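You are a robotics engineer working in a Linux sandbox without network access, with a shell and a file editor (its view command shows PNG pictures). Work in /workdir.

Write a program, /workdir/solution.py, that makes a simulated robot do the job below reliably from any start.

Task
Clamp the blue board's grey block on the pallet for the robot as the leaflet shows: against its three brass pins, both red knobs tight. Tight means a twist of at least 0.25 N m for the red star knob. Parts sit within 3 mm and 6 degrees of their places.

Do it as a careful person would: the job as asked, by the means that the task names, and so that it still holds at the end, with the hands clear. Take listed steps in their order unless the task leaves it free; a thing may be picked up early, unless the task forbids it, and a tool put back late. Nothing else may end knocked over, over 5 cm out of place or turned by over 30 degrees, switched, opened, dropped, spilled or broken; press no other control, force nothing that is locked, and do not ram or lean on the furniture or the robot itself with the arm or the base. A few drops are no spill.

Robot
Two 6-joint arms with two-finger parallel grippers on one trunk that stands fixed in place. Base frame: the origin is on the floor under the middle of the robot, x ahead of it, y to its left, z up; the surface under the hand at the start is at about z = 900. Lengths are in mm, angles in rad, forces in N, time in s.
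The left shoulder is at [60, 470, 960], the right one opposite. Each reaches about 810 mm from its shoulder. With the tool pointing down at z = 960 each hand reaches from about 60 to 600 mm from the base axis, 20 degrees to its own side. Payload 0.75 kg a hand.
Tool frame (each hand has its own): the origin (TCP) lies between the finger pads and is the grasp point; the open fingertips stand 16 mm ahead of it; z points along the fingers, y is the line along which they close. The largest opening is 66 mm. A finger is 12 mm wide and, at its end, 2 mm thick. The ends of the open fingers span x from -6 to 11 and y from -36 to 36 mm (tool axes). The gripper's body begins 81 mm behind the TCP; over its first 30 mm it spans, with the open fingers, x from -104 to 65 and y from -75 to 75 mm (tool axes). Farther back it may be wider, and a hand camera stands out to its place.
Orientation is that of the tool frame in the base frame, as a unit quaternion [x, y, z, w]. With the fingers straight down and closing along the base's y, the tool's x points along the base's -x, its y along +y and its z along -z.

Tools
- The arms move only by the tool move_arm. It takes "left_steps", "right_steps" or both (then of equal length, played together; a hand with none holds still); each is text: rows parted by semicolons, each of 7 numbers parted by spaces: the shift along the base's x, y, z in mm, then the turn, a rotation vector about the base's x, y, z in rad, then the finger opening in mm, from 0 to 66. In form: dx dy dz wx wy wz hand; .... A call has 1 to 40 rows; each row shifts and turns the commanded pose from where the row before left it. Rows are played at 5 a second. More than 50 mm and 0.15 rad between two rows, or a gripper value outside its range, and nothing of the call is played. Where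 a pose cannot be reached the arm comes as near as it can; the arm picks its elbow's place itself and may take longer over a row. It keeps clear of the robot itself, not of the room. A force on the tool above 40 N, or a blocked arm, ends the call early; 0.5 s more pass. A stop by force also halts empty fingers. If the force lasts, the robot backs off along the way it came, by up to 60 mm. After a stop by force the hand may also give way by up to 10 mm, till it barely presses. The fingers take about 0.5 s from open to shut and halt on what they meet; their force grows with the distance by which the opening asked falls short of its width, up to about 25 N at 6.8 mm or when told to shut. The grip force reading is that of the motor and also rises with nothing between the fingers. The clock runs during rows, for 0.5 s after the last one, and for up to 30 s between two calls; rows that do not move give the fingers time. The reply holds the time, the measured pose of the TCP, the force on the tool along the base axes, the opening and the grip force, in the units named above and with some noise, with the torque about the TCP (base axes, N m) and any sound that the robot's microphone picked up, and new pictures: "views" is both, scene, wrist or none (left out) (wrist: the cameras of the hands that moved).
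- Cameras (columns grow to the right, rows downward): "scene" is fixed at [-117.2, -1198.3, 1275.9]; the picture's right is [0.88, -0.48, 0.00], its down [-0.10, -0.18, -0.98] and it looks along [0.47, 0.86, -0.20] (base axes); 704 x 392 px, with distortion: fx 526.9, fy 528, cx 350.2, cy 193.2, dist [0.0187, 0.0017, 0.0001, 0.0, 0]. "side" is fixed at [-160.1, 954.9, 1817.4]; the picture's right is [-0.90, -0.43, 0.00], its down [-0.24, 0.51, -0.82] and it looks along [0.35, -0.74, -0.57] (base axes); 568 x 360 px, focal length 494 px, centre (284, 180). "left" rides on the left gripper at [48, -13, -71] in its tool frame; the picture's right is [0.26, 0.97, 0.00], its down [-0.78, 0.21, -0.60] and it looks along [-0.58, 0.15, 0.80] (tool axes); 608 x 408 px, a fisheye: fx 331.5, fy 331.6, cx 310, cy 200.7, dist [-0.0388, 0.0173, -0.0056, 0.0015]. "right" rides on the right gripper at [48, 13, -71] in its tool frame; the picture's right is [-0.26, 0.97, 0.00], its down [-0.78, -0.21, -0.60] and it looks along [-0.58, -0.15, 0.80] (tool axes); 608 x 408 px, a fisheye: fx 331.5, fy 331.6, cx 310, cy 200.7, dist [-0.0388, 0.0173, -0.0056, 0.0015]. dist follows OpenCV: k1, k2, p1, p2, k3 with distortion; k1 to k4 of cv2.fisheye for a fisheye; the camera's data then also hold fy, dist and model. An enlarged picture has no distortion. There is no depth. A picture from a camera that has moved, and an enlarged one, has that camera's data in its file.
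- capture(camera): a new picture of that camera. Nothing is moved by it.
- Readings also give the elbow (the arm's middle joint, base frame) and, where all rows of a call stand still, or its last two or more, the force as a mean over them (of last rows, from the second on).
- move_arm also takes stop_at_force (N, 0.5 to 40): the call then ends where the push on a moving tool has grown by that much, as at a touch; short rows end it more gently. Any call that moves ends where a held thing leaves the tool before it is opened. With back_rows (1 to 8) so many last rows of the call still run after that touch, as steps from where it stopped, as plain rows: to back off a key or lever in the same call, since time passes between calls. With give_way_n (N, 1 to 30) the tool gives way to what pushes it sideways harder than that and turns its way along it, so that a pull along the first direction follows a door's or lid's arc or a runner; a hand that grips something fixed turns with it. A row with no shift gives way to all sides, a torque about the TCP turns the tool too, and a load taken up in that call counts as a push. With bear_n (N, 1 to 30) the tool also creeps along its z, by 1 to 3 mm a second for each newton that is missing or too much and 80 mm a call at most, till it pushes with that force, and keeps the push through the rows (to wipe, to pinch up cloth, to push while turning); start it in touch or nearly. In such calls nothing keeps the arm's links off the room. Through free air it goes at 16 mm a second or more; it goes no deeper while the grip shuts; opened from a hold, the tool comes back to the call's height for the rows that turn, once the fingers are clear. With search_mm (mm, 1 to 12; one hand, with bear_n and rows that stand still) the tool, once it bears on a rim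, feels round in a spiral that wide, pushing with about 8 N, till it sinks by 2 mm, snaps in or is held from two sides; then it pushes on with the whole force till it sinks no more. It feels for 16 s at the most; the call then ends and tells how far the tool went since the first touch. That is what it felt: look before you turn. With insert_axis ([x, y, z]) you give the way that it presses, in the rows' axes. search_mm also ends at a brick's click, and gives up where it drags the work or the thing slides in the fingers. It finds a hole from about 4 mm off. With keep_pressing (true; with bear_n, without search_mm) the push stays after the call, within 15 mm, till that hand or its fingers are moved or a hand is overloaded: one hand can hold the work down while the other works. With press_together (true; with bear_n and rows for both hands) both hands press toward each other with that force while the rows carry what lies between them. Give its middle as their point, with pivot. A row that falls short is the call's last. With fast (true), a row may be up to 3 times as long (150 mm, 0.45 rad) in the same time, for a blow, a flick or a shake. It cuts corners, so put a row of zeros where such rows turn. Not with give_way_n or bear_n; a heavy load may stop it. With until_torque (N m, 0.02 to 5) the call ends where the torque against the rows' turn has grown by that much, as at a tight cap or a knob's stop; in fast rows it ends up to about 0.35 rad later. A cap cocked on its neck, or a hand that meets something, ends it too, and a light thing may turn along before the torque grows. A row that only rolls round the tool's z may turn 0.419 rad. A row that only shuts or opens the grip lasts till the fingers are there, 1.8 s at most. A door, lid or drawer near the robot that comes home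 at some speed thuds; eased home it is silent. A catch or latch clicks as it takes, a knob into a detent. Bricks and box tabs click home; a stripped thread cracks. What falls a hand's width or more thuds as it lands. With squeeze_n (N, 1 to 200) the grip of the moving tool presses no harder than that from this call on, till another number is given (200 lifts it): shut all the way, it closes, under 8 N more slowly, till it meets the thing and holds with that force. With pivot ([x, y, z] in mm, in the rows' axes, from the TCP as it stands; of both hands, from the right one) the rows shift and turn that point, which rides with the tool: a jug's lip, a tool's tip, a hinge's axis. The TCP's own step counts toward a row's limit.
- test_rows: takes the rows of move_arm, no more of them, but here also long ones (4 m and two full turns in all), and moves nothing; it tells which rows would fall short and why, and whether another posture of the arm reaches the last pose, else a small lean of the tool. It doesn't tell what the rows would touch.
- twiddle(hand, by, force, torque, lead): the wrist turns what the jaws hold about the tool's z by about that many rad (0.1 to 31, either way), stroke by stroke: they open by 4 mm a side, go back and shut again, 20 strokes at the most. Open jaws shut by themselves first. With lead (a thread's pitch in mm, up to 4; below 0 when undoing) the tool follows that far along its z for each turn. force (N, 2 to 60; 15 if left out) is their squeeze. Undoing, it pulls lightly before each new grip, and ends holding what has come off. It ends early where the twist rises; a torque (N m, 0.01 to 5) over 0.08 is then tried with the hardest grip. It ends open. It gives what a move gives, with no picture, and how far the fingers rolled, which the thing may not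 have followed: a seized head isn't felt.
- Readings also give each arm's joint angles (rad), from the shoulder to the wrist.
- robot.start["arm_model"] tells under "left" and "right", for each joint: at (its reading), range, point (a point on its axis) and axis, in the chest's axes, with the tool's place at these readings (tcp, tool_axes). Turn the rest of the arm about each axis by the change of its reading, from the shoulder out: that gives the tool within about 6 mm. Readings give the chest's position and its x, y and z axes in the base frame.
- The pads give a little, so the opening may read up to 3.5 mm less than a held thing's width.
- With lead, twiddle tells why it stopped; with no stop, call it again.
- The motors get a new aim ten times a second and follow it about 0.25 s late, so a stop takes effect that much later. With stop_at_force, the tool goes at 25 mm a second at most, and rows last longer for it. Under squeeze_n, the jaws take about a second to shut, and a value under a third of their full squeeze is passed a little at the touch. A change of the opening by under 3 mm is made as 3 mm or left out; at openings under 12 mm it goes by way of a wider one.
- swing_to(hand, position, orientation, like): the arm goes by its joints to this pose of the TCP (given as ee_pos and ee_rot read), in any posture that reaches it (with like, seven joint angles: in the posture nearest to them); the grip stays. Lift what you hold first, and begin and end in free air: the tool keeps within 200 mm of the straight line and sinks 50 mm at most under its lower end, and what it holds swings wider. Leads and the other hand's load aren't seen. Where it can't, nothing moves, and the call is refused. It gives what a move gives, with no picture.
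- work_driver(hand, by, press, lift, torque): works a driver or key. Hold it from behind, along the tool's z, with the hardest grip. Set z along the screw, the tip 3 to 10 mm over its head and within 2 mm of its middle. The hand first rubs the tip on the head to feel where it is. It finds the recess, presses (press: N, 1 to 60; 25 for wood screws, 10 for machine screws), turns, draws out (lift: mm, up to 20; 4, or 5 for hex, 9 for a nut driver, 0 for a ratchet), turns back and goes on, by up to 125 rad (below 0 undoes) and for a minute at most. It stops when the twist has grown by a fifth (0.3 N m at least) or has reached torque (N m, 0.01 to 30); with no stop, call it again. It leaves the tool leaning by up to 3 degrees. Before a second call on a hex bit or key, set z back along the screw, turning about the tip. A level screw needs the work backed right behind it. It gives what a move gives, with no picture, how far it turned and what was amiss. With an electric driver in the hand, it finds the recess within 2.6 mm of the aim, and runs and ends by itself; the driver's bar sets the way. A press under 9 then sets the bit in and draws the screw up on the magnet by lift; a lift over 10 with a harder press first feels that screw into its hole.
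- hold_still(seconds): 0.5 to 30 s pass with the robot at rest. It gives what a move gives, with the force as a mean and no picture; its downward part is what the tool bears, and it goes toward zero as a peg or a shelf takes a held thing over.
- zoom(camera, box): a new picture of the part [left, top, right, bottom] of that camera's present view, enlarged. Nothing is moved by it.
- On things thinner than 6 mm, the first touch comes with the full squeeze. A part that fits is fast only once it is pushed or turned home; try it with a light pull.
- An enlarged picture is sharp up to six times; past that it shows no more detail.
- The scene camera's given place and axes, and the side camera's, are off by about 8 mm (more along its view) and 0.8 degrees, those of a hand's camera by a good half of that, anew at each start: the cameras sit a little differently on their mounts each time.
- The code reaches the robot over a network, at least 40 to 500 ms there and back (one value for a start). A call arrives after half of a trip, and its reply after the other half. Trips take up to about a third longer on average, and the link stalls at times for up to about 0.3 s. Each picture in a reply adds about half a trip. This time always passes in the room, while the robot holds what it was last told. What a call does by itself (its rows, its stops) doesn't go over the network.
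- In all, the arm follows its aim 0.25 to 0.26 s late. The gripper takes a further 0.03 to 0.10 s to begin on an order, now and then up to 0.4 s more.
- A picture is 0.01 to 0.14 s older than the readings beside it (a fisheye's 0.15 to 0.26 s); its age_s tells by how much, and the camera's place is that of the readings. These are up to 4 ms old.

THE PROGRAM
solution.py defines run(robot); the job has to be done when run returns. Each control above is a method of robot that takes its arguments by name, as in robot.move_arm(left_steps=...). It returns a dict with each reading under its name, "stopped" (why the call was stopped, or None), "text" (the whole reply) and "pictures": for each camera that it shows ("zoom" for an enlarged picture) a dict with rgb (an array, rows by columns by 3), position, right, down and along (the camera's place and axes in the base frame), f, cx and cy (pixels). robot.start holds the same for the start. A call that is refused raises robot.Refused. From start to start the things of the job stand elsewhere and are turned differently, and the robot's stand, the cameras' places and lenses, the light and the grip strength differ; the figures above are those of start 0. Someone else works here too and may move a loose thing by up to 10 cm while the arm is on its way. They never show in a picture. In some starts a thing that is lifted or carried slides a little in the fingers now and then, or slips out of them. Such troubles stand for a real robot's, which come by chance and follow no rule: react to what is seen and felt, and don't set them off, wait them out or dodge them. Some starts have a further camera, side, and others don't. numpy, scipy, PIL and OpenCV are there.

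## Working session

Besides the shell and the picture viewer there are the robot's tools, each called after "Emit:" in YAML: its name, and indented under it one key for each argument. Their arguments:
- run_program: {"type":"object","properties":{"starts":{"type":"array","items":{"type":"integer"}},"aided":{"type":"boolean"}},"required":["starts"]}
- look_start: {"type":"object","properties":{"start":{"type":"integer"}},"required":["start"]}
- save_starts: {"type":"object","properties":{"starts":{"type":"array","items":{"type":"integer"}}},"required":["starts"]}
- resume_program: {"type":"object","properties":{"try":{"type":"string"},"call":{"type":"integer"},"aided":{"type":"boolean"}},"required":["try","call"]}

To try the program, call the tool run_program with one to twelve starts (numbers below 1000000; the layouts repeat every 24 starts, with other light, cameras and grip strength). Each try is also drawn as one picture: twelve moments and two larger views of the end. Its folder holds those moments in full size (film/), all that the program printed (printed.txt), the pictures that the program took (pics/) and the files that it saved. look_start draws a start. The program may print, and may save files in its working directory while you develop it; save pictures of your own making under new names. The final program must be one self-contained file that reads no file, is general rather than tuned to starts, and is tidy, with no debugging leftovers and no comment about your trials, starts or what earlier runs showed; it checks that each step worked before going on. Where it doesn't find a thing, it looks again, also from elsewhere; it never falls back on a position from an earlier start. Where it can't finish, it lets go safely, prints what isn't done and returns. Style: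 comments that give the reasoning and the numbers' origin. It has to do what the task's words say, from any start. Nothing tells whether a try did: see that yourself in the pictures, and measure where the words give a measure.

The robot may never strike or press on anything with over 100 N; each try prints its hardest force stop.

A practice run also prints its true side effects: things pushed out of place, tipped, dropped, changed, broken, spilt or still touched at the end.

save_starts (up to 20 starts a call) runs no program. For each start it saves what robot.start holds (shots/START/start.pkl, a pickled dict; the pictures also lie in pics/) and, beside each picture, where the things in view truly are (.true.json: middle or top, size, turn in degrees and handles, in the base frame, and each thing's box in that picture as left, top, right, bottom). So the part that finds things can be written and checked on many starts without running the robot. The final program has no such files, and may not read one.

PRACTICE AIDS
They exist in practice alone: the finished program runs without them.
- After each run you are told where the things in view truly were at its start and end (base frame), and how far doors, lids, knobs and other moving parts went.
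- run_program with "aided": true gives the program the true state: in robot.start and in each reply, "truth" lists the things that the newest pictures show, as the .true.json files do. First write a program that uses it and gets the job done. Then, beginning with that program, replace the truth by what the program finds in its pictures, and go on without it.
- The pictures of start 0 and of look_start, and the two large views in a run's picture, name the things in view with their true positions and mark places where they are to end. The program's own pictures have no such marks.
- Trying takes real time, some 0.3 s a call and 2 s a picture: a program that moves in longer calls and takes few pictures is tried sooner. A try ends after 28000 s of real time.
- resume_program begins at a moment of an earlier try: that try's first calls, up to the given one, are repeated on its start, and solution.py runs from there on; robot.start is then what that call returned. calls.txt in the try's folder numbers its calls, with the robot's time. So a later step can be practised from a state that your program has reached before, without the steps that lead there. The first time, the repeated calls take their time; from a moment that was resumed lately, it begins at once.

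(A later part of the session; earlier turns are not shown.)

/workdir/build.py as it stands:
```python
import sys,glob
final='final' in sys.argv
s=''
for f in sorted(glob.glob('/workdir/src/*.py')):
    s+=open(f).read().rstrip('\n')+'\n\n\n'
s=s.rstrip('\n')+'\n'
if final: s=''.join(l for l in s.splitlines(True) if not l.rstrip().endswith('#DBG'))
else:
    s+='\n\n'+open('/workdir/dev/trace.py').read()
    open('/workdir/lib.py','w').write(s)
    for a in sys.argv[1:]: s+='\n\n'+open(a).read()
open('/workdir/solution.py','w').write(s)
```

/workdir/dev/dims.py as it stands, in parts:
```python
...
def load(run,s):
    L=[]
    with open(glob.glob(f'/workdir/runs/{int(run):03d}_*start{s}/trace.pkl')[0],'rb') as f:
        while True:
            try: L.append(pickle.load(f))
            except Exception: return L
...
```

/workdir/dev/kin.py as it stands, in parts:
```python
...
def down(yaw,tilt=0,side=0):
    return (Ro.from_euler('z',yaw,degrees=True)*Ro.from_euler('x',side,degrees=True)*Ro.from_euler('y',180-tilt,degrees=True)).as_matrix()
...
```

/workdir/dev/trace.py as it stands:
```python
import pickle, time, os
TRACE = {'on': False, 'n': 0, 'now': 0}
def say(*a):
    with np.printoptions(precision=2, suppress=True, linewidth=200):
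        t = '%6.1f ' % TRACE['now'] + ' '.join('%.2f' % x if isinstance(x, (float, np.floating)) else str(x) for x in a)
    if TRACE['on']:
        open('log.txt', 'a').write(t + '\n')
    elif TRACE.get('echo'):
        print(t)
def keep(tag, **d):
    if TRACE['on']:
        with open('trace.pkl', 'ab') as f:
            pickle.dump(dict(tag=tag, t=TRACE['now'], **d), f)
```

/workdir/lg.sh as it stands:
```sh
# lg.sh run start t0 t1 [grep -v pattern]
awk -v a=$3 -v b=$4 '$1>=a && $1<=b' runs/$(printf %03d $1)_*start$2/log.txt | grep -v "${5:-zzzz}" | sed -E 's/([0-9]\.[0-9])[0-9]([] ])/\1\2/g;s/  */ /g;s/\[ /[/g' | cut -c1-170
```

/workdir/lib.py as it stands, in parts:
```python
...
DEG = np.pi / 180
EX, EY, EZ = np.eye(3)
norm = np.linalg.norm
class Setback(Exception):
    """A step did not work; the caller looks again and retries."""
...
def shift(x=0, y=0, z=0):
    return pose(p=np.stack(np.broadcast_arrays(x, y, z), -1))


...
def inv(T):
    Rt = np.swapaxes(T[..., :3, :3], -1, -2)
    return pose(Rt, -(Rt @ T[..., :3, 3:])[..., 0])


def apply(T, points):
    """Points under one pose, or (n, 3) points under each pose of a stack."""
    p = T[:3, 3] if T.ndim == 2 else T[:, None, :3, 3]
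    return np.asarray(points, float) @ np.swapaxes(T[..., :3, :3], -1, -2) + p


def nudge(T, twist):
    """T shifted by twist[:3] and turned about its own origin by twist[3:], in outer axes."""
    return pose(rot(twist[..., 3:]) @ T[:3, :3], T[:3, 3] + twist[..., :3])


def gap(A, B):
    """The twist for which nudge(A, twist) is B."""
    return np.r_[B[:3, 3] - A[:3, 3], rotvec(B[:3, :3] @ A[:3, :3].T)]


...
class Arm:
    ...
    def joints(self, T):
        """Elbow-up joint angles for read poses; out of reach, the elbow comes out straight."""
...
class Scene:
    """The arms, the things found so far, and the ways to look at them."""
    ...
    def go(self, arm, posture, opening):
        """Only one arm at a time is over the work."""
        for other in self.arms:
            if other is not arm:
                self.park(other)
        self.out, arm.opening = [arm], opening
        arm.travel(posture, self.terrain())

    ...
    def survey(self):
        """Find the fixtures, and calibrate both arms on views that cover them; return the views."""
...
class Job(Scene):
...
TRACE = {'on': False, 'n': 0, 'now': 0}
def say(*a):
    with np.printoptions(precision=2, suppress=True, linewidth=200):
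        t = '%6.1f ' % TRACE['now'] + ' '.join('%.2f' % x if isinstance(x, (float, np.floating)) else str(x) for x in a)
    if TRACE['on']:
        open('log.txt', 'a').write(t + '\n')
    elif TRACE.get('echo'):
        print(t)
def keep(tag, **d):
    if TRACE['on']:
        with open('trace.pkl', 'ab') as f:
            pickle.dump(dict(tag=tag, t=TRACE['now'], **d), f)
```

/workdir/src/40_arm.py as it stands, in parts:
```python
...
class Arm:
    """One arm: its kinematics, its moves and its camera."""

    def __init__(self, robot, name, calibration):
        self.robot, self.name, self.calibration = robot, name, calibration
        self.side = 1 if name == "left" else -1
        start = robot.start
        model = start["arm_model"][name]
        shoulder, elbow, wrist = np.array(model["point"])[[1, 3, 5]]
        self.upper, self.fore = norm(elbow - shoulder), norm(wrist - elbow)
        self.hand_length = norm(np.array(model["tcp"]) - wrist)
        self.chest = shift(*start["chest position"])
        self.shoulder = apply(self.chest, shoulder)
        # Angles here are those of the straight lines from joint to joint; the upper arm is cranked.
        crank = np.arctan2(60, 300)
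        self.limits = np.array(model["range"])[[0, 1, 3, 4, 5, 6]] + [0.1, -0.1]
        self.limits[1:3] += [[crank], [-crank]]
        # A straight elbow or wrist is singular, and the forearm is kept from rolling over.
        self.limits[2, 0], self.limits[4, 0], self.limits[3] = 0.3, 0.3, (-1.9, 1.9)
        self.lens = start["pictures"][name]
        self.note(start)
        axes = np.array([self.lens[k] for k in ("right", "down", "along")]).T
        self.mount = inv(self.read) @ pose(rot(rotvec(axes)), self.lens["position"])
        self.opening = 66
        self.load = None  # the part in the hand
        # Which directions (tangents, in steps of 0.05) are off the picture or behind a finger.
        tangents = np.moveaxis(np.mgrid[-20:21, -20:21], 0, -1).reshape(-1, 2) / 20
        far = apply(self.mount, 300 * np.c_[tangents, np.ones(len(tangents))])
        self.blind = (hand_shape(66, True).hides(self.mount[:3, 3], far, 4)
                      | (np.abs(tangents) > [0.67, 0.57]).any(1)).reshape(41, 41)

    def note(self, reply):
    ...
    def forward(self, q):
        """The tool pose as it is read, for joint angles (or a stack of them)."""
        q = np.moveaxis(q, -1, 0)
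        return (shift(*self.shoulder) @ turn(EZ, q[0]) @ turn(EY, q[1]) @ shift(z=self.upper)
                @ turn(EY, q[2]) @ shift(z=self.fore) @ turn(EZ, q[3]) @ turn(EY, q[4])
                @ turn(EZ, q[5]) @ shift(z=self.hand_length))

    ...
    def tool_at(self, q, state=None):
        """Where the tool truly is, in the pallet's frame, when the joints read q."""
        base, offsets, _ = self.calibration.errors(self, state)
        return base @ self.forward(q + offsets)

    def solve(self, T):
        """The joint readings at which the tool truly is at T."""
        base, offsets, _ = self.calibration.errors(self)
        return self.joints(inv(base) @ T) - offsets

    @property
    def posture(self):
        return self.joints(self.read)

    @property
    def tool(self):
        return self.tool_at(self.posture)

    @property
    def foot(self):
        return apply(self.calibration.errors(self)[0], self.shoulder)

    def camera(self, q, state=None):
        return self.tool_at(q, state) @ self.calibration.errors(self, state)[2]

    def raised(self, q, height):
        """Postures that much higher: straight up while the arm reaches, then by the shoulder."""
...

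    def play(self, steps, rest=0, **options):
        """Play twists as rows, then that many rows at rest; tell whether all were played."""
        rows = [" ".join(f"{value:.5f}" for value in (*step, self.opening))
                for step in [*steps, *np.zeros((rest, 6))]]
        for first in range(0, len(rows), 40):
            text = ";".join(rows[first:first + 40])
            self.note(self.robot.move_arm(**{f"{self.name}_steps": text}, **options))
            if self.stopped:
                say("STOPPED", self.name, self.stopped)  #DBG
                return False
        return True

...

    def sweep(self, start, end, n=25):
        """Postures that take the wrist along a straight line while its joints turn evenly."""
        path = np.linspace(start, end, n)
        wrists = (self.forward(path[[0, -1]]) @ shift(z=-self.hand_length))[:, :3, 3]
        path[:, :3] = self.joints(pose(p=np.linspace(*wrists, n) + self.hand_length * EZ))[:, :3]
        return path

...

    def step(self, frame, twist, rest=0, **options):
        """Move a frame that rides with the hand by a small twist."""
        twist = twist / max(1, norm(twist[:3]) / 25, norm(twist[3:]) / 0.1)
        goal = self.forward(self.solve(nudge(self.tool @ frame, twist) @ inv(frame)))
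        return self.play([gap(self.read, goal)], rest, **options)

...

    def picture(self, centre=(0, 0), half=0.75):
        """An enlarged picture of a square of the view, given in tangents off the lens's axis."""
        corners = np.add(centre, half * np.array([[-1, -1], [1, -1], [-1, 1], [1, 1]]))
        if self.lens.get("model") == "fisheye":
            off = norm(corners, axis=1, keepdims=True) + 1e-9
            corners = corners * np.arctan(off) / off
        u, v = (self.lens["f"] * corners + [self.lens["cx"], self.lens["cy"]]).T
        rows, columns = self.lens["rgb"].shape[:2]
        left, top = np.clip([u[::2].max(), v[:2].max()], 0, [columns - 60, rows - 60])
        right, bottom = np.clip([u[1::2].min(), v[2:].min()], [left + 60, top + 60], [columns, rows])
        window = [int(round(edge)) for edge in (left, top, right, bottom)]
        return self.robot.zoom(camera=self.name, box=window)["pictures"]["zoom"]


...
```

```bash
cd /workdir && python3 - <<'EOF'
import re
s=open('src/40_arm.py').read()
a=s.index('    def play(self'); b=s.index('    def sweep(self')
s=s[:a]+'''    def play(self, postures=(), rest=0, **options):
        """Go through postures, one a row, and rest for some rows; tell whether all were played.

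        Friction holds the shoulder until its aim is STICK ahead, so its aim leads by that much.
        """
        path, leads = np.vstack([self.posture, *postures]), [self.lead]
        for change in np.diff(path[:, 1]):
            leads.append(np.clip(leads[-1] + 8 * change, -self.STICK, self.STICK))
        path[:, 1] += leads
        aims, steps = self.forward(path), []
        for twist in map(gap, aims, aims[1:]):
            parts = int(max(norm(twist[:3]) / 49, norm(twist[3:]) / 0.149)) + 1  # a row's limits
            steps += [twist / parts] * parts
        rows = [" ".join(f"{value:.5f}" for value in (*step, self.opening))
                for step in [*steps, *np.zeros((rest, 6))]]
        for first in range(0, len(rows), 40):
            text = ";".join(rows[first:first + 40])
            self.note(self.robot.move_arm(**{f"{self.name}_steps": text}, **options))
            if self.stopped:
                say("STOPPED", self.name, self.stopped)  #DBG
                break
        self.lead = np.clip(path[-1, 1] - self.posture[1], -self.STICK, self.STICK)
        keep("play", arm=self.name, path=path, leads=leads, steps=steps, q=self.posture, force=self.force, torque=self.torque, width=self.width, load=self.load and self.load.kind.name, text=self.reply["text"] if "ound" in self.reply["text"] else "")  #DBG
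        return not self.stopped

    def follow(self, postures, pace=30, rest=0, **options):
        """Pass through postures at up to pace mm (or 0.004 rad for each mm) a row."""
        postures = np.vstack([self.posture, postures])
        poses = self.forward(postures)
        legs = np.array([*map(gap, poses, poses[1:])])
        legs = np.maximum(norm(legs[:, :3], axis=1), 250 * norm(legs[:, 3:], axis=1))
        way = np.r_[0, np.cumsum(legs + 1e-6)]
        # The first and the last row are half as long as the rest, to start and end gently.
        rows = np.ones(int(way[-1] / pace) + 2)
        rows[[0, -1]] = 0.5
        marks = np.cumsum(rows) * way[-1] / rows.sum()
        return self.play(np.array([np.interp(marks, way, q) for q in postures.T]).T, rest, **options)

'''+s[b:]
a=s.index('    def step(self'); b=s.index('    def picture(self')
s=s[:a]+'''    def jog(self, frame, *twists):
        """Move a frame that rides with the hand by small twists, each counted from where it is now.

        The sticky shoulder sits out what the other joints can do at the price of a slight tilt.
        """
        q = self.posture
        here = self.tool_at(q) @ frame
        J = np.array([gap(here, T @ frame) for T in self.tool_at(q + 1e-4 * np.eye(6))]).T / 1e-4
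        postures = self.solve(nudge(here, np.array(twists)) @ inv(frame))
        if abs(postures[-1, 1] - q[1]) < 0.008:
            weights = np.array([1, 1, 1, 25, 25, 25])
            J[:, 1] = 0
            postures = q + (twists * weights) @ np.linalg.pinv(J.T * weights)
        if not self.play(postures):
            raise Setback(f"the {self.name} arm was stopped: {self.stopped}")

    def sink(self, T, frame, drop, gain=0.65):
        """Lower a frame that rides with the hand toward T, steering it to the line above T."""
        now, q = self.tool @ frame, self.solve(T @ inv(frame))
        height = now[2, 3] - T[2, 3]
        here, there = (self.tool_at(self.raised(q, h)) @ frame for h in (height, height - drop))
        self.jog(frame, gain * gap(now, here) + gap(here, there))
        error = gap(T, self.tool @ frame)
        say("      sink", float(drop), error * [1, 1, 1, 57, 57, 57], self.push, self.force, self.lead * 1000)  #DBG
        return error

    def reach(self, T, frame=np.eye(4), sideways=1.0, vertical=2.0):
        """Bring a frame to T by the readings: over it first, then down."""
        error, free = gap(T, self.tool @ frame), self.push
        for _ in range(16):
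            aside = norm(error[:2])
            if aside < sideways and abs(error[2]) < vertical and norm(error[3:]) < 2 * DEG:
                return
            wait = error[2] > 0 and aside > 2 + 0.06 * error[2]
            error = self.sink(T, frame, 0 if wait else np.clip(0.65 * error[2], -20, 22))
            if self.push > free + 10:
                break
        if norm(error[:3]) > 2 * vertical:
            raise Setback(f"the {self.name} hand met something on its way down")

    def fingers(self, opening):
        self.opening = opening
        self.play(rest=2)

    def rise(self, height):
        """Go straight up. A new load or a push takes up part of the way, so the readings decide."""
        start = self.posture
        for _ in range(4):
            done = self.read[2, 3] - self.forward(start)[2, 3]
            if done < height - 4:
                steps = np.linspace(done, height, 5)[1:]
                self.follow(self.raised(np.tile(start, (4, 1)), steps), 12, rest=1)

'''+s[b:]
s=s.replace('''    """One arm: its kinematics, its moves and its camera."""
''','''    """One arm: its kinematics, its moves and its camera."""

    STICK = 0.013  # half the shoulder's dead band: about 7 mm at the hand
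''')
s=s.replace("        self.opening = 66\n","        self.opening, self.lead = 66, 0.0\n")
s=s.replace('''    def camera(self, q''','''    @property
    def push(self):
        """The upward force on the tool. Friction shows mostly along the arm; that share is left out."""
        line = apply(self.read, -self.hand_length * EZ) - self.shoulder
        return self.force[2] - line[2] * (self.force[:2] @ line[:2]) / (line[:2] @ line[:2])

    def camera(self, q''')
open('src/40_arm.py','w').write(s)
EOF
cat > dev/e8.py <<'EOF'
def run(robot):
    TRACE['on']=True
    S=Job(robot);keep('start',start=robot.start)
    V=S.survey()
    keep('survey',n=[v.number for v in V],state=S.calibration.state,cov=S.calibration.cov,truth=robot.capture(camera='scene')['truth'])
    a=S.out[0];rng=np.random.default_rng(0)
    for bend in(.45,.7,1.2):
        q=np.array([-a.side*.5,0,bend,0,1.2,0.]);q[1]=1.05-bend/2
        T=a.tool_at(q);T[2,3]=140;say('POSE',a.solve(T))
        S.go(a,a.raised(a.solve(T),40),66);say('at',gap(T,a.tool))
        a.reach(T,np.eye(4),.6,2);say('reached')
        for i in range(7): a.sink(shift(z=-20)@T,np.eye(4),2.5)
        a.rise(26);say('rose',gap(T,a.tool))
EOF
python3 build.py dev/e8.py
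```

```text
(no output)
```

Emit:
run_program:
  starts: [1,2,3,5,6,7,8,9,10,11]
  aided: true

```text
start 1: the program ran to its end; ended at 124 s after 81 calls; force stops 0; side effects: none; picture: runs/012_start1/film.png
truly, at the start (base frame, mm): brass stop pin middle [279.0, -100.0, 919.0], turned -101.0 degrees; brass stop pin middle [330.0, -135.0, 925.0], turned -90.0 degrees; brass stop pin middle [278.0, -152.0, 919.0], turned -96.0 degrees; small grey block middle [390.0, -135.0, 952.0], turned -90.0 degrees; heel pillar middle [528.0, -111.0, 911.0], turned 89.0 degrees; black clamp strap middle [328.0, -295.0, 933.0], turned -90.0 degrees; heel pillar middle [281.0, -64.0, 943.0], turned -75.0 degrees; black clamp strap middle [388.0, -295.0, 933.0], turned -90.0 degrees; red star knob middle [453.0, -240.0, 935.0], turned -90.0 degrees; red star knob middle [453.0, -320.0, 935.0], turned -90.0 degrees; clamp kit board middle [390.0, -210.0, 913.0], turned -90.0 degrees; steel pallet middle [460.0, 120.0, 955.0], turned -90.0 degrees; red T-handle vice wrench middle [599.0, -201.0, 912.0], turned -85.0 degrees; swarf tin middle [590.0, -320.0, 925.0], turned -90.0 degrees; swarf curl middle [597.0, -320.0, 909.0], turned -87.0 degrees; pallet leaflet middle [705.0, 83.0, 1033.0], turned -88.0 degrees
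truly, at the end (base frame, mm): brass stop pin middle [279.0, -100.0, 919.0], turned -101.0 degrees; brass stop pin middle [330.0, -135.0, 925.0], turned -90.0 degrees; brass stop pin middle [278.0, -152.0, 919.0], turned -96.0 degrees; small grey block middle [390.0, -135.0, 952.0], turned -90.0 degrees; heel pillar middle [528.0, -111.0, 911.0], turned 89.0 degrees; black clamp strap middle [328.0, -295.0, 933.0], turned -90.0 degrees; heel pillar middle [281.0, -64.0, 943.0], turned -75.0 degrees; black clamp strap middle [388.0, -295.0, 933.0], turned -90.0 degrees; red star knob middle [453.0, -240.0, 935.0], turned -90.0 degrees; red star knob middle [453.0, -320.0, 935.0], turned -90.0 degrees; steel pallet middle [460.0, 120.0, 955.0], turned -90.0 degrees; pallet leaflet middle [705.0, 83.0, 1033.0], turned -88.0 degrees; blue shop rag middle [622.0, 418.0, 901.0], its own corners [[506.0, 527.0, 901.0], [512.0, 309.0, 901.0], [732.0, 314.0, 901.0], [726.0, 531.0, 901.0]], 100% lying open; clamp kit board middle [390.0, -210.0, 913.0], turned -90.0 degrees; paint brush middle [580.0, -510.0, 908.0], turned -82.0 degrees; swarf tin middle [590.0, -320.0, 925.0], turned -90.0 degrees
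truly, parts that move: front vice jaw slides from -12 (shut) to 22 (open) mm: 0 at the start, 0 to 0 on the way, 0 at the end; brass vice spindle turns from -3960 (shut) to 2160 (open) degrees: -7 at the start, -7 to -7 on the way, -7 at the end

start 2: the program ran to its end; ended at 122 s after 79 calls; force stops 0; side effects: none; picture: runs/012_start2/film.png
truly, at the start (base frame, mm): brass stop pin middle [385.0, 7.0, 919.0], turned 11.0 degrees; brass stop pin middle [332.0, -72.0, 919.0], turned 4.0 degrees; brass stop pin middle [330.0, -176.0, 919.0], turned 55.0 degrees; small grey block middle [440.0, -85.0, 952.0], turned -90.0 degrees; heel pillar middle [500.0, -325.0, 943.0], turned -90.0 degrees; black clamp strap middle [378.0, -245.0, 933.0], turned -90.0 degrees; heel pillar middle [425.0, 2.0, 943.0], turned -40.0 degrees; black clamp strap middle [438.0, -245.0, 933.0], turned -90.0 degrees; red star knob middle [503.0, -190.0, 935.0], turned -90.0 degrees; red star knob middle [503.0, -270.0, 935.0], turned -90.0 degrees; clamp kit board middle [440.0, -160.0, 913.0], turned -90.0 degrees; steel pallet middle [510.0, 170.0, 955.0], turned -90.0 degrees; red T-handle vice wrench middle [649.0, -151.0, 912.0], turned -85.0 degrees; swarf curl middle [620.0, -270.0, 909.0], turned -99.0 degrees; swarf curl middle [633.0, -273.0, 909.0], turned -93.0 degrees; swarf tin middle [640.0, -270.0, 925.0], turned -90.0 degrees
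truly, at the end (base frame, mm): brass stop pin middle [385.0, 7.0, 919.0], turned 11.0 degrees; brass stop pin middle [332.0, -72.0, 919.0], turned 4.0 degrees; brass stop pin middle [330.0, -176.0, 919.0], turned 55.0 degrees; small grey block middle [440.0, -85.0, 952.0], turned -90.0 degrees; heel pillar middle [500.0, -325.0, 943.0], turned -90.0 degrees; black clamp strap middle [378.0, -245.0, 933.0], turned -90.0 degrees; heel pillar middle [425.0, 2.0, 943.0], turned -40.0 degrees; black clamp strap middle [438.0, -245.0, 933.0], turned -90.0 degrees; red star knob middle [503.0, -190.0, 935.0], turned -90.0 degrees; red star knob middle [503.0, -270.0, 935.0], turned -90.0 degrees; steel pallet middle [510.0, 170.0, 955.0], turned -90.0 degrees; pallet leaflet middle [741.0, 126.0, 1033.0], turned -89.0 degrees; blue shop rag middle [672.0, 468.0, 901.0], its own corners [[556.0, 577.0, 901.0], [562.0, 359.0, 901.0], [782.0, 364.0, 901.0], [776.0, 582.0, 901.0]], 100% lying open; clamp kit board middle [440.0, -160.0, 913.0], turned -90.0 degrees; paint brush middle [630.0, -460.0, 908.0], turned -82.0 degrees; red T-handle vice wrench middle [649.0, -151.0, 912.0], turned -85.0 degrees
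truly, parts that move: front vice jaw slides from -12 (shut) to 22 (open) mm: 0 at the start, 0 to 0 on the way, 0 at the end; red plate lock lever turns from 0 (shut) to 60 (open) degrees: 0 at the start, 0 to 0 on the way, 0 at the end

start 3: the program ran to its end; ended at 112 s after 69 calls; force stops 0; side effects: none; picture: runs/012_start3/film.png
truly, at the start (base frame, mm): brass stop pin middle [330.0, -85.0, 925.0], turned -90.0 degrees; brass stop pin middle [275.0, -139.0, 919.0], turned -179.0 degrees; brass stop pin middle [330.0, -185.0, 925.0], turned -90.0 degrees; small grey block middle [390.0, -135.0, 952.0], turned -90.0 degrees; heel pillar middle [381.0, -17.0, 911.0], turned 179.0 degrees; black clamp strap middle [328.0, -295.0, 933.0], turned -90.0 degrees; heel pillar middle [528.0, -132.0, 911.0], turned 91.0 degrees; black clamp strap middle [388.0, -295.0, 933.0], turned -90.0 degrees; red star knob middle [453.0, -240.0, 935.0], turned -90.0 degrees; red star knob middle [453.0, -320.0, 935.0], turned -90.0 degrees; steel pallet middle [460.0, 120.0, 955.0], turned -90.0 degrees; clamp kit board middle [390.0, -210.0, 913.0], turned -90.0 degrees; red T-handle vice wrench middle [599.0, -201.0, 912.0], turned -85.0 degrees; swarf tin middle [590.0, -320.0, 925.0], turned -90.0 degrees; pallet leaflet middle [703.0, 81.0, 1033.0], turned -91.0 degrees; paint brush middle [580.0, -510.0, 908.0], turned -82.0 degrees
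truly, at the end (base frame, mm): brass stop pin middle [330.0, -85.0, 925.0], turned -90.0 degrees; brass stop pin middle [275.0, -139.0, 919.0], turned -179.0 degrees; brass stop pin middle [330.0, -185.0, 925.0], turned -90.0 degrees; small grey block middle [390.0, -135.0, 952.0], turned -90.0 degrees; heel pillar middle [381.0, -17.0, 911.0], turned 179.0 degrees; black clamp strap middle [328.0, -295.0, 933.0], turned -90.0 degrees; heel pillar middle [528.0, -132.0, 911.0], turned 91.0 degrees; black clamp strap middle [388.0, -295.0, 933.0], turned -90.0 degrees; red star knob middle [453.0, -240.0, 935.0], turned -90.0 degrees; red star knob middle [453.0, -320.0, 935.0], turned -90.0 degrees; steel pallet middle [460.0, 120.0, 955.0], turned -90.0 degrees; pallet leaflet middle [703.0, 81.0, 1033.0], turned -91.0 degrees; blue shop rag middle [622.0, 418.0, 901.0], its own corners [[506.0, 527.0, 901.0], [512.0, 309.0, 901.0], [732.0, 314.0, 901.0], [726.0, 531.0, 901.0]], 100% lying open; clamp kit board middle [390.0, -210.0, 913.0], turned -90.0 degrees; paint brush middle [580.0, -510.0, 908.0], turned -82.0 degrees; swarf tin middle [590.0, -320.0, 925.0], turned -90.0 degrees
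truly, parts that move: front vice jaw slides from -12 (shut) to 22 (open) mm: 0 at the start, 0 to 0 on the way, 0 at the end; brass vice spindle turns from -3960 (shut) to 2160 (open) degrees: -7 at the start, -7 to -7 on the way, -7 at the end

start 5: the program crashed; ended at 106 s after 52 calls; force stops 0; side effects: none; picture: runs/012_start5/film.png
truly, at the start (base frame, mm): brass stop pin middle [276.0, -102.0, 919.0], turned -100.0 degrees; brass stop pin middle [330.0, -135.0, 925.0], turned -90.0 degrees; brass stop pin middle [330.0, -185.0, 925.0], turned -90.0 degrees; small grey block middle [390.0, -135.0, 952.0], turned -90.0 degrees; heel pillar middle [291.0, -44.0, 943.0], turned -81.0 degrees; black clamp strap middle [328.0, -295.0, 933.0], turned -90.0 degrees; heel pillar middle [457.0, -45.0, 943.0], turned -59.0 degrees; black clamp strap middle [388.0, -295.0, 933.0], turned -90.0 degrees; red star knob middle [453.0, -240.0, 935.0], turned -90.0 degrees; red star knob middle [453.0, -320.0, 935.0], turned -90.0 degrees; clamp kit board middle [390.0, -210.0, 913.0], turned -90.0 degrees; steel pallet middle [460.0, 120.0, 955.0], turned -90.0 degrees; red T-handle vice wrench middle [599.0, -201.0, 912.0], turned -85.0 degrees; swarf tin middle [590.0, -320.0, 925.0], turned -90.0 degrees; pallet leaflet middle [685.0, 87.0, 1033.0], turned -92.0 degrees
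truly, at the end (base frame, mm): brass stop pin middle [276.0, -102.0, 919.0], turned -100.0 degrees; brass stop pin middle [330.0, -135.0, 925.0], turned -90.0 degrees; brass stop pin middle [330.0, -185.0, 925.0], turned -90.0 degrees; small grey block middle [390.0, -135.0, 952.0], turned -90.0 degrees; heel pillar middle [291.0, -44.0, 943.0], turned -81.0 degrees; black clamp strap middle [328.0, -295.0, 933.0], turned -90.0 degrees; heel pillar middle [457.0, -45.0, 943.0], turned -59.0 degrees; black clamp strap middle [388.0, -295.0, 933.0], turned -90.0 degrees; red star knob middle [453.0, -240.0, 935.0], turned -90.0 degrees; red star knob middle [453.0, -320.0, 935.0], turned -90.0 degrees; pallet leaflet middle [685.0, 87.0, 1033.0], turned -92.0 degrees; steel pallet middle [460.0, 120.0, 955.0], turned -90.0 degrees; front vice jaw middle [909.0, 64.0, 996.0], slid to 0.0 (shut -12.0, open 22.0); blue shop rag middle [622.0, 418.0, 901.0], its own corners [[506.0, 527.0, 901.0], [512.0, 309.0, 901.0], [732.0, 314.0, 901.0], [726.0, 532.0, 901.0]], 100% lying open; large grey steel block middle [966.0, 97.0, 1095.0], turned -109.0 degrees; brass vice spindle middle [947.0, 51.0, 969.0], turned to -7.0 degrees (shut -3960.0, open 2160.0)
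truly, parts that move: front vice jaw slides from -12 (shut) to 22 (open) mm: 0 at the start, 0 to 0 on the way, 0 at the end; brass vice spindle turns from -3960 (shut) to 2160 (open) degrees: -7 at the start, -7 to -7 on the way, -7 at the end
Traceback (most recent call last):
  File "solution.py", line 1260, in run
    a.reach(T,np.eye(4),.6,2);say('reached')
    ~~~~~~~^^^^^^^^^^^^^^^^^^
  File "solution.py", line 748, in reach
    raise Setback(f"the {self.name} hand met something on its way down")
<run_path>.Setback: the left hand met something on its way down

start 6: the program ran to its end; ended at 117 s after 76 calls; force stops 0; side effects: none; picture: runs/012_start6/film.png
truly, at the start (base frame, mm): brass stop pin middle [282.0, 120.0, 919.0], turned -82.0 degrees; brass stop pin middle [278.0, 90.0, 919.0], turned -91.0 degrees; brass stop pin middle [330.0, 15.0, 925.0], turned -90.0 degrees; small grey block middle [390.0, 65.0, 952.0], turned -90.0 degrees; heel pillar middle [298.0, -180.0, 943.0], turned 133.0 degrees; black clamp strap middle [328.0, -95.0, 933.0], turned -90.0 degrees; heel pillar middle [505.0, 156.0, 943.0], turned -133.0 degrees; black clamp strap middle [388.0, -95.0, 933.0], turned -90.0 degrees; red star knob middle [453.0, -40.0, 935.0], turned -90.0 degrees; red star knob middle [453.0, -120.0, 935.0], turned -90.0 degrees; clamp kit board middle [390.0, -10.0, 913.0], turned -90.0 degrees; steel pallet middle [460.0, 320.0, 955.0], turned -90.0 degrees; red T-handle vice wrench middle [599.0, -1.0, 912.0], turned -85.0 degrees; swarf tin middle [590.0, -120.0, 925.0], turned -90.0 degrees; swarf curl middle [597.0, -120.0, 909.0], turned -87.0 degrees; pallet leaflet middle [708.0, 278.0, 1033.0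], turned -89.0 degrees
truly, at the end (base frame, mm): brass stop pin middle [282.0, 120.0, 919.0], turned -82.0 degrees; brass stop pin middle [278.0, 90.0, 919.0], turned -91.0 degrees; brass stop pin middle [330.0, 15.0, 925.0], turned -90.0 degrees; small grey block middle [390.0, 65.0, 952.0], turned -90.0 degrees; heel pillar middle [298.0, -180.0, 943.0], turned 133.0 degrees; black clamp strap middle [328.0, -95.0, 933.0], turned -90.0 degrees; heel pillar middle [505.0, 156.0, 943.0], turned -133.0 degrees; black clamp strap middle [388.0, -95.0, 933.0], turned -90.0 degrees; red star knob middle [453.0, -40.0, 935.0], turned -90.0 degrees; red star knob middle [453.0, -120.0, 935.0], turned -90.0 degrees; steel pallet middle [460.0, 320.0, 955.0], turned -90.0 degrees; pallet leaflet middle [708.0, 278.0, 1033.0], turned -89.0 degrees; red T-handle vice wrench middle [599.0, -1.0, 912.0], turned -85.0 degrees; clamp kit board middle [390.0, -10.0, 913.0], turned -90.0 degrees; swarf tin middle [590.0, -120.0, 925.0], turned -90.0 degrees; swarf curl middle [597.0, -120.0, 909.0], turned -87.0 degrees
truly, parts that move: red plate lock lever turns from 0 (shut) to 60 (open) degrees: 0 at the start, 0 to 0 on the way, 0 at the end; front vice jaw slides from -12 (shut) to 22 (open) mm: 0 at the start, 0 to 0 on the way, 0 at the end

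start 7: the program ran to its end; ended at 140 s after 76 calls; force stops 0; side effects: none; picture: runs/012_start7/film.png
truly, at the start (base frame, mm): brass stop pin middle [341.0, 110.0, 919.0], turned -73.0 degrees; brass stop pin middle [325.0, 21.0, 919.0], turned -12.0 degrees; brass stop pin middle [326.0, -28.0, 919.0], turned -14.0 degrees; small grey block middle [440.0, 15.0, 952.0], turned -90.0 degrees; heel pillar middle [498.0, 128.0, 926.0], turned 117.0 degrees; black clamp strap middle [378.0, -145.0, 933.0], turned -90.0 degrees; heel pillar middle [500.0, 0.0, 952.0], turned -90.0 degrees; black clamp strap middle [438.0, -145.0, 933.0], turned -90.0 degrees; red star knob middle [503.0, -90.0, 935.0], turned -90.0 degrees; red star knob middle [503.0, -170.0, 935.0], turned -90.0 degrees; clamp kit board middle [440.0, -60.0, 913.0], turned -90.0 degrees; steel pallet middle [510.0, 270.0, 955.0], turned -90.0 degrees; red T-handle vice wrench middle [649.0, -51.0, 912.0], turned -85.0 degrees; swarf curl middle [620.0, -170.0, 909.0], turned -99.0 degrees; swarf curl middle [633.0, -173.0, 909.0], turned -93.0 degrees; swarf tin middle [640.0, -170.0, 925.0], turned -90.0 degrees
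truly, at the end (base frame, mm): brass stop pin middle [341.0, 110.0, 919.0], turned -73.0 degrees; brass stop pin middle [325.0, 21.0, 919.0], turned -12.0 degrees; brass stop pin middle [326.0, -28.0, 919.0], turned -14.0 degrees; small grey block middle [440.0, 15.0, 952.0], turned -90.0 degrees; heel pillar middle [498.0, 128.0, 926.0], turned 117.0 degrees; black clamp strap middle [378.0, -145.0, 933.0], turned -90.0 degrees; heel pillar middle [500.0, 0.0, 952.0], turned -90.0 degrees; black clamp strap middle [438.0, -145.0, 933.0], turned -90.0 degrees; red star knob middle [503.0, -90.0, 935.0], turned -90.0 degrees; red star knob middle [503.0, -170.0, 935.0], turned -90.0 degrees; steel pallet middle [510.0, 270.0, 955.0], turned -90.0 degrees; pallet leaflet middle [738.0, 227.0, 1033.0], turned -89.0 degrees; clamp kit board middle [440.0, -60.0, 913.0], turned -90.0 degrees; red T-handle vice wrench middle [649.0, -51.0, 912.0], turned -85.0 degrees; blue shop rag middle [672.0, 568.0, 901.0], its own corners [[556.0, 677.0, 901.0], [562.0, 459.0, 901.0], [782.0, 464.0, 901.0], [776.0, 682.0, 901.0]], 100% lying open; paint brush middle [630.0, -360.0, 908.0], turned -82.0 degrees
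truly, parts that move: front vice jaw slides from -12 (shut) to 22 (open) mm: 0 at the start, 0 to 0 on the way, 0 at the end

start 8: the program ran to its end; ended at 140 s after 78 calls; force stops 0; side effects: none; picture: runs/012_start8/film.png
truly, at the start (base frame, mm): brass stop pin middle [288.0, 54.0, 919.0], turned 127.0 degrees; brass stop pin middle [283.0, -80.0, 919.0], turned 88.0 degrees; brass stop pin middle [341.0, -98.0, 925.0], turned -92.0 degrees; small grey block middle [403.0, -50.0, 952.0], turned -92.0 degrees; heel pillar middle [466.0, 65.0, 923.0], turned -7.0 degrees; black clamp strap middle [335.0, -208.0, 933.0], turned -92.0 degrees; heel pillar middle [337.0, 83.0, 911.0], turned -177.0 degrees; black clamp strap middle [395.0, -210.0, 933.0], turned -92.0 degrees; red star knob middle [462.0, -157.0, 935.0], turned -92.0 degrees; red star knob middle [459.0, -237.0, 935.0], turned -92.0 degrees; clamp kit board middle [400.0, -125.0, 913.0], turned -92.0 degrees; steel pallet middle [460.0, 220.0, 955.0], turned -90.0 degrees; red T-handle vice wrench middle [599.0, -101.0, 912.0], turned -85.0 degrees; swarf curl middle [570.0, -220.0, 909.0], turned -99.0 degrees; swarf tin middle [590.0, -220.0, 925.0], turned -90.0 degrees; swarf curl middle [583.0, -223.0, 909.0], turned -93.0 degrees
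truly, at the end (base frame, mm): brass stop pin middle [288.0, 54.0, 919.0], turned 127.0 degrees; brass stop pin middle [283.0, -80.0, 919.0], turned 88.0 degrees; brass stop pin middle [341.0, -98.0, 925.0], turned -92.0 degrees; small grey block middle [403.0, -50.0, 952.0], turned -92.0 degrees; heel pillar middle [466.0, 65.0, 923.0], turned -7.0 degrees; black clamp strap middle [335.0, -208.0, 933.0], turned -92.0 degrees; heel pillar middle [337.0, 83.0, 911.0], turned -177.0 degrees; black clamp strap middle [395.0, -210.0, 933.0], turned -92.0 degrees; red star knob middle [462.0, -157.0, 935.0], turned -92.0 degrees; red star knob middle [459.0, -237.0, 935.0], turned -92.0 degrees; steel pallet middle [460.0, 220.0, 955.0], turned -90.0 degrees; pallet leaflet middle [720.0, 186.0, 1033.0], turned -88.0 degrees; blue shop rag middle [622.0, 518.0, 901.0], its own corners [[506.0, 627.0, 901.0], [512.0, 409.0, 901.0], [732.0, 414.0, 901.0], [726.0, 632.0, 901.0]], 100% lying open; paint brush middle [580.0, -410.0, 908.0], turned -82.0 degrees; red T-handle vice wrench middle [599.0, -101.0, 912.0], turned -85.0 degrees; clamp kit board middle [400.0, -125.0, 913.0], turned -92.0 degrees
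truly, parts that move: front vice jaw slides from -12 (shut) to 22 (open) mm: 0 at the start, 0 to 0 on the way, 0 at the end; red plate lock lever turns from 0 (shut) to 60 (open) degrees: 0 at the start, 0 to 0 on the way, 0 at the end; brass vice spindle turns from -3960 (shut) to 2160 (open) degrees: -7 at the start, -7 to -7 on the way, -7 at the end

start 9: the program ran to its end; ended at 126 s after 78 calls; force stops 0; side effects: none; picture: runs/012_start9/film.png
truly, at the start (base frame, mm): brass stop pin middle [386.0, -55.0, 919.0], turned 115.0 degrees; brass stop pin middle [442.0, -245.0, 925.0], turned -91.0 degrees; brass stop pin middle [382.0, -301.0, 919.0], turned 51.0 degrees; small grey block middle [502.0, -246.0, 952.0], turned -91.0 degrees; heel pillar middle [428.0, -126.0, 911.0], turned 179.0 degrees; black clamp strap middle [438.0, -405.0, 933.0], turned -91.0 degrees; heel pillar middle [562.0, -261.0, 952.0], turned -91.0 degrees; black clamp strap middle [498.0, -405.0, 933.0], turned -91.0 degrees; red star knob middle [564.0, -351.0, 935.0], turned -91.0 degrees; red star knob middle [563.0, -431.0, 935.0], turned -91.0 degrees; clamp kit board middle [501.0, -321.0, 913.0], turned -91.0 degrees
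truly, at the end (base frame, mm): brass stop pin middle [386.0, -55.0, 919.0], turned 115.0 degrees; brass stop pin middle [442.0, -245.0, 925.0], turned -91.0 degrees; brass stop pin middle [382.0, -301.0, 919.0], turned 51.0 degrees; small grey block middle [502.0, -246.0, 952.0], turned -91.0 degrees; heel pillar middle [428.0, -126.0, 911.0], turned 179.0 degrees; black clamp strap middle [438.0, -405.0, 933.0], turned -91.0 degrees; heel pillar middle [562.0, -261.0, 952.0], turned -91.0 degrees; black clamp strap middle [498.0, -405.0, 933.0], turned -91.0 degrees; red star knob middle [564.0, -351.0, 935.0], turned -91.0 degrees; red star knob middle [563.0, -431.0, 935.0], turned -91.0 degrees; clamp kit board middle [501.0, -321.0, 913.0], turned -91.0 degrees; red T-handle vice wrench middle [699.0, -301.0, 912.0], turned -85.0 degrees; steel pallet middle [560.0, 20.0, 955.0], turned -90.0 degrees; swarf tin middle [690.0, -420.0, 925.0], turned -90.0 degrees; swarf curl middle [710.0, -423.0, 909.0], turned -81.0 degrees; pallet leaflet middle [821.0, -13.0, 1033.0], turned -92.0 degrees
truly, parts that move: red plate lock lever turns from 0 (shut) to 60 (open) degrees: 0 at the start, 0 to 0 on the way, 0 at the end

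start 10: the program ran to its end; ended at 129 s after 78 calls; force stops 0; side effects: none; picture: runs/012_start10/film.png
truly, at the start (base frame, mm): brass stop pin middle [310.0, 60.0, 908.0], turned -90.0 degrees; brass stop pin middle [329.0, 30.0, 919.0], turned -69.0 degrees; brass stop pin middle [387.0, -40.0, 925.0], turned -90.0 degrees; small grey block middle [447.0, 10.0, 952.0], turned -90.0 degrees; heel pillar middle [329.0, -114.0, 943.0], turned 115.0 degrees; black clamp strap middle [385.0, -150.0, 933.0], turned -90.0 degrees; heel pillar middle [485.0, 124.0, 925.0], turned 173.0 degrees; black clamp strap middle [445.0, -150.0, 933.0], turned -90.0 degrees; red star knob middle [510.0, -96.0, 935.0], turned -90.0 degrees; red star knob middle [510.0, -176.0, 935.0], turned -90.0 degrees; clamp kit board middle [447.0, -65.0, 913.0], turned -90.0 degrees; steel pallet middle [510.0, 270.0, 955.0], turned -90.0 degrees; red T-handle vice wrench middle [649.0, -51.0, 912.0], turned -85.0 degrees
truly, at the end (base frame, mm): brass stop pin middle [310.0, 60.0, 908.0], turned -90.0 degrees; brass stop pin middle [329.0, 30.0, 919.0], turned -69.0 degrees; brass stop pin middle [387.0, -40.0, 925.0], turned -90.0 degrees; small grey block middle [447.0, 10.0, 952.0], turned -90.0 degrees; heel pillar middle [329.0, -114.0, 943.0], turned 115.0 degrees; black clamp strap middle [385.0, -150.0, 933.0], turned -90.0 degrees; heel pillar middle [485.0, 124.0, 925.0], turned 173.0 degrees; black clamp strap middle [445.0, -150.0, 933.0], turned -90.0 degrees; red star knob middle [510.0, -96.0, 935.0], turned -90.0 degrees; red star knob middle [510.0, -176.0, 935.0], turned -90.0 degrees; swarf tin middle [640.0, -170.0, 925.0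], turned -90.0 degrees; clamp kit board middle [447.0, -65.0, 913.0], turned -90.0 degrees; swarf curl middle [647.0, -170.0, 909.0], turned -87.0 degrees; swarf curl middle [660.0, -173.0, 909.0], turned -81.0 degrees; paint brush middle [630.0, -360.0, 908.0], turned -82.0 degrees; red T-handle vice wrench middle [649.0, -51.0, 912.0], turned -85.0 degrees

start 11: the program ran to its end; ended at 121 s after 72 calls; force stops 0; side effects: none; picture: runs/012_start11/film.png
truly, at the start (base frame, mm): brass stop pin middle [286.0, -109.0, 919.0], turned -173.0 degrees; brass stop pin middle [330.0, -185.0, 925.0], turned -90.0 degrees; brass stop pin middle [330.0, -235.0, 925.0], turned -90.0 degrees; small grey block middle [390.0, -185.0, 952.0], turned -90.0 degrees; heel pillar middle [477.0, -72.0, 926.0], turned 160.0 degrees; black clamp strap middle [328.0, -345.0, 933.0], turned -90.0 degrees; heel pillar middle [504.0, -373.0, 943.0], turned 177.0 degrees; black clamp strap middle [388.0, -345.0, 933.0], turned -90.0 degrees; red star knob middle [453.0, -290.0, 935.0], turned -90.0 degrees; red star knob middle [453.0, -370.0, 935.0], turned -90.0 degrees; clamp kit board middle [390.0, -260.0, 913.0], turned -90.0 degrees; red T-handle vice wrench middle [599.0, -251.0, 912.0], turned -85.0 degrees; swarf tin middle [590.0, -370.0, 925.0], turned -90.0 degrees; swarf curl middle [597.0, -370.0, 909.0], turned -87.0 degrees; blue shop rag middle [622.0, 368.0, 901.0], its own corners [[506.0, 477.0, 901.0], [512.0, 259.0, 901.0], [732.0, 264.0, 901.0], [726.0, 481.0, 901.0]], 100% lying open; steel pallet middle [460.0, 70.0, 955.0], turned -90.0 degrees
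truly, at the end (base frame, mm): brass stop pin middle [286.0, -109.0, 919.0], turned -173.0 degrees; brass stop pin middle [330.0, -185.0, 925.0], turned -90.0 degrees; brass stop pin middle [330.0, -235.0, 925.0], turned -90.0 degrees; small grey block middle [390.0, -185.0, 952.0], turned -90.0 degrees; heel pillar middle [477.0, -72.0, 926.0], turned 160.0 degrees; black clamp strap middle [328.0, -345.0, 933.0], turned -90.0 degrees; heel pillar middle [504.0, -373.0, 943.0], turned 177.0 degrees; black clamp strap middle [388.0, -345.0, 933.0], turned -90.0 degrees; red star knob middle [453.0, -290.0, 935.0], turned -90.0 degrees; red star knob middle [453.0, -370.0, 935.0], turned -90.0 degrees; steel pallet middle [460.0, 70.0, 955.0], turned -90.0 degrees; blue shop rag middle [622.0, 368.0, 901.0], its own corners [[506.0, 477.0, 901.0], [512.0, 259.0, 901.0], [732.0, 264.0, 901.0], [726.0, 481.0, 901.0]], 100% lying open; pallet leaflet middle [739.0, 30.0, 1033.0], turned -93.0 degrees; clamp kit board middle [390.0, -260.0, 913.0], turned -90.0 degrees; paint brush middle [580.0, -560.0, 908.0], turned -82.0 degrees; swarf tin middle [590.0, -370.0, 925.0], turned -90.0 degrees
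truly, parts that move: front vice jaw slides from -12 (shut) to 22 (open) mm: 0 at the start, 0 to 0 on the way, 0 at the end
```

```bash
cd /workdir; bash lg.sh 12 5 90 200 "reg\|fing" | tail -12; bash lg.sh 12 1 85 108 "reg\|fing" | tail -20; cat > a12.py <<'EOF'
from dev.dims import *
for s in map(int,sys.argv[2:]):
    L=load(sys.argv[1],s);S=Scene(FR(L[0]['start']));o=[]
    for a in S.arms:
        aim=a.read;R=[];q0=a.posture
        for l in L:
            if l['tag']=='play' and l['arm']==a.name:
                for st in l['steps']: aim=nudge(aim,st)
                a.read=a.forward(l['q']);a.force=l['force']
                R.append([np.sign(l['leads'][-1])*(abs(l['leads'][-1])>.012)*(len(l['steps'])>3),*(l['q']-a.joints(aim))[1:3]*1e3,a.push,(l['path'][-1,1]-l['leads'][-1]-l['q'][1])*1e3])
        R=np.array(R);d,u=R[R[:,0]>0],R[R[:,0]<0]
        o.append(f"{a.name[0]} down {np.median(d[:,1]):.0f} up {np.median(u[:,1]):.0f} el {R[:,2].mean():.0f}+-{R[:,2].std():.0f} push {R[:,3].min():.1f} {R[:,3].max():.1f}")
    print(s,*o,sep=' | ')
EOF
python3 a12.py 12 1 2 3 5 6 7 8 9 10 11 2>/dev/null
```

```text
 97.3 sink 22.0 [-1.9 1.8 64.7 0.9 0.4 -0.8] 1.0 [10.3 -6.3 8.7] -13.00
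 98.0 sink 22.0 [-0.5 0.6 57.3 1.2 0.9 -0.7] 1.5 [14.5 -8.1 11.8] -13.00
 98.8 sink 22.0 [0.2 -0.4 52.4 1.4 1.4 -0.8] 1.6 [17.5 -9.7 13.8] -13.00
 99.5 sink 22.0 [1.1 -0.9 49.4 1.5 1.5 -0.7] 1.8 [16.8 -8.4 13.1] -13.00
 100.3 sink 22.0 [1.2 -1.0 49.0 1.5 1.5 -0.7] 1.4 [17.6 -9.3 13.4] -13.00
 101.1 sink 22.0 [2.0 -1.5 47.2 1.5 1.6 -0.8] 1.1 [17.7 -9.9 13.2] -13.00
 101.8 sink 22.0 [2.2 -1.6 46.5 1.5 1.6 -0.8 ] 1.2 [17.4 -9.2 12.9] -13.00
 102.6 sink 22.0 [2.8 -1.9 45.9 1.5 1.6 -0.8] 1.5 [18.6 -9.6 13.9] -13.00
 103.3 sink 22.0 [3.4 -2.2 44.5 1.5 1.6 -0.8 ] 1.5 [18. -10.2 13.7] -13.00
 104.1 sink 22.0 [3.7 -3.1 45.2 1.3 1.4 -0.9] -0.2 [11.6 -6.6 7.6] -13.00
 104.8 sink 0.0 [4.7 -3.6 45.7 1.1 1.1 -1.0] -0.0 [7.6 -3.8 4.9] -13.00
 105.6 sink 0.0 [5.4 -2.6 45.8 1.1 1.1 -0.4 ] -0.1 [9.3 -4.2 5.8] -13.00
 91.3 sink 2.5 [-0.1 -0.1 9.8 0.1 -0.1 -0.1] -2.3 [6.2 -4.4 1.4] 1.72
 92.1 sink 2.5 [-0.3 -0.9 8.6 -0.1 -0.1 -0.0] -0.8 [5.4 -3.9 2.4] 2.74
 92.9 sink 2.5 [-0.5 -0.6 3.5 0.0 0.2 -0.0] -2.3 [7.1 -3.4 1.5] 1.42
 93.7 sink 2.5 [-0.8 -0.4 -0.6 0.0 0.3 0. ] -2.2 [6.3 -4.8 1.5] 3.41
 95.3 rose [-2.7 0.2 15.1 -0.0 -0.0 -0.0]
 95.3 POSE [-0.5 0.6 0.7 -0. 1.1 0. ]
 98.0 at [2.4 -1.1 44.1 0. -0.0 -0. ]
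 98.8 sink 22.0 [-1.1 0.3 21.5 0.2 0.2 -0.0] -1.5 [6.9 -4.1 3.3] -10.41
 99.6 sink 13.9 [-0.0 0.4 8.1 0.1 0.4 0.1] -2.1 [6.4 -4. 2.2] -13.00
 100.4 sink 5.3 [-0.2 0.2 3.4 -0. -0.2 -0.1] -2.6 [6.6 -3.5 1.6] -6.39
 101.2 sink 2.2 [-0.1 0.0 2.1 -0.1 -0.2 -0.2] -2.7 [6.9 -3.7 1.7] -5.57
 102.0 sink 1.4 [0.3 -0.0 1.3 -0.1 -0.2 -0.2] -0.9 [6.3 -3.2 3. ] -7.36
 102.0 reached
 102.9 sink 2.5 [-0.3 0.4 16.5 -0.1 0.0 0.2] -3.1 [7.6 -3.5 1.5] -3.88
 103.7 sink 2.5 [0.1 0.5 14.4 0. 0.0 0.1] -2.8 [7.7 -3.7 1.9] -5.02
 104.5 sink 2.5 [0.6 0.4 12.6 -0.0 -0.2 -0.0] -2.2 [6.5 -3.8 1.9] -2.70
 105.3 sink 2.5 [0.2 0.6 8.9 0.1 -0.1 0.0] -2.4 [6.7 -2.5 1.4] -0.78
 106.2 sink 2.5 [-0.9 -0.5 8.6 -0.2 0.1 -0.4] -1.9 [3.1 -1.7 0. ] -0.27
 107.0 sink 2.5 [0.2 0.1 4.7 -0.1 -0.0 0.0] -2.8 [6.9 -4.2 1.4] 0.45
 107.9 sink 2.5 [-0.1 0.1 4.6 0.0 -0. 0.0] -2.0 [4.5 -2.1 0.6] 0.17
1 | l down 7 up 19 el -6+-13 push -3.4 2.3 | r down 10 up 9 el -7+-27 push -3.9 2.3
2 | l down 1 up 34 el -12+-18 push -3.4 2.0 | r down 10 up 17 el -9+-13 push -3.5 1.6
3 | l down -0 up 31 el -9+-15 push -4.3 2.0 | r down -0 up 11 el -3+-11 push -2.8 2.3
5 | l down 24 up 52 el -636+-476 push -2.0 1.9 | r down 4 up 12 el -9+-15 push -3.1 3.1
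6 | l down 0 up 30 el -5+-13 push -3.5 1.7 | r down 8 up 15 el -36+-34 push -3.3 2.0
7 | l down -3 up 13 el 7+-13 push -3.8 2.1 | r down 11 up 11 el -22+-11 push -1.5 2.5
8 | l down -1 up 31 el -2+-17 push -3.7 1.8 | r down 17 up nan el -31+-32 push 0.0 1.2
9 | l down 1 up 25 el 3+-11 push -2.8 2.0 | r down 3 up 14 el 5+-10 push -4.3 1.8
10 | l down 3 up 17 el -11+-13 push -3.8 1.5 | r down 1 up 18 el -6+-8 push -3.6 2.2
11 | l down -2 up 19 el 14+-9 push -3.7 1.8 | r down -1 up 23 el -1+-14 push -2.7 2.6
```

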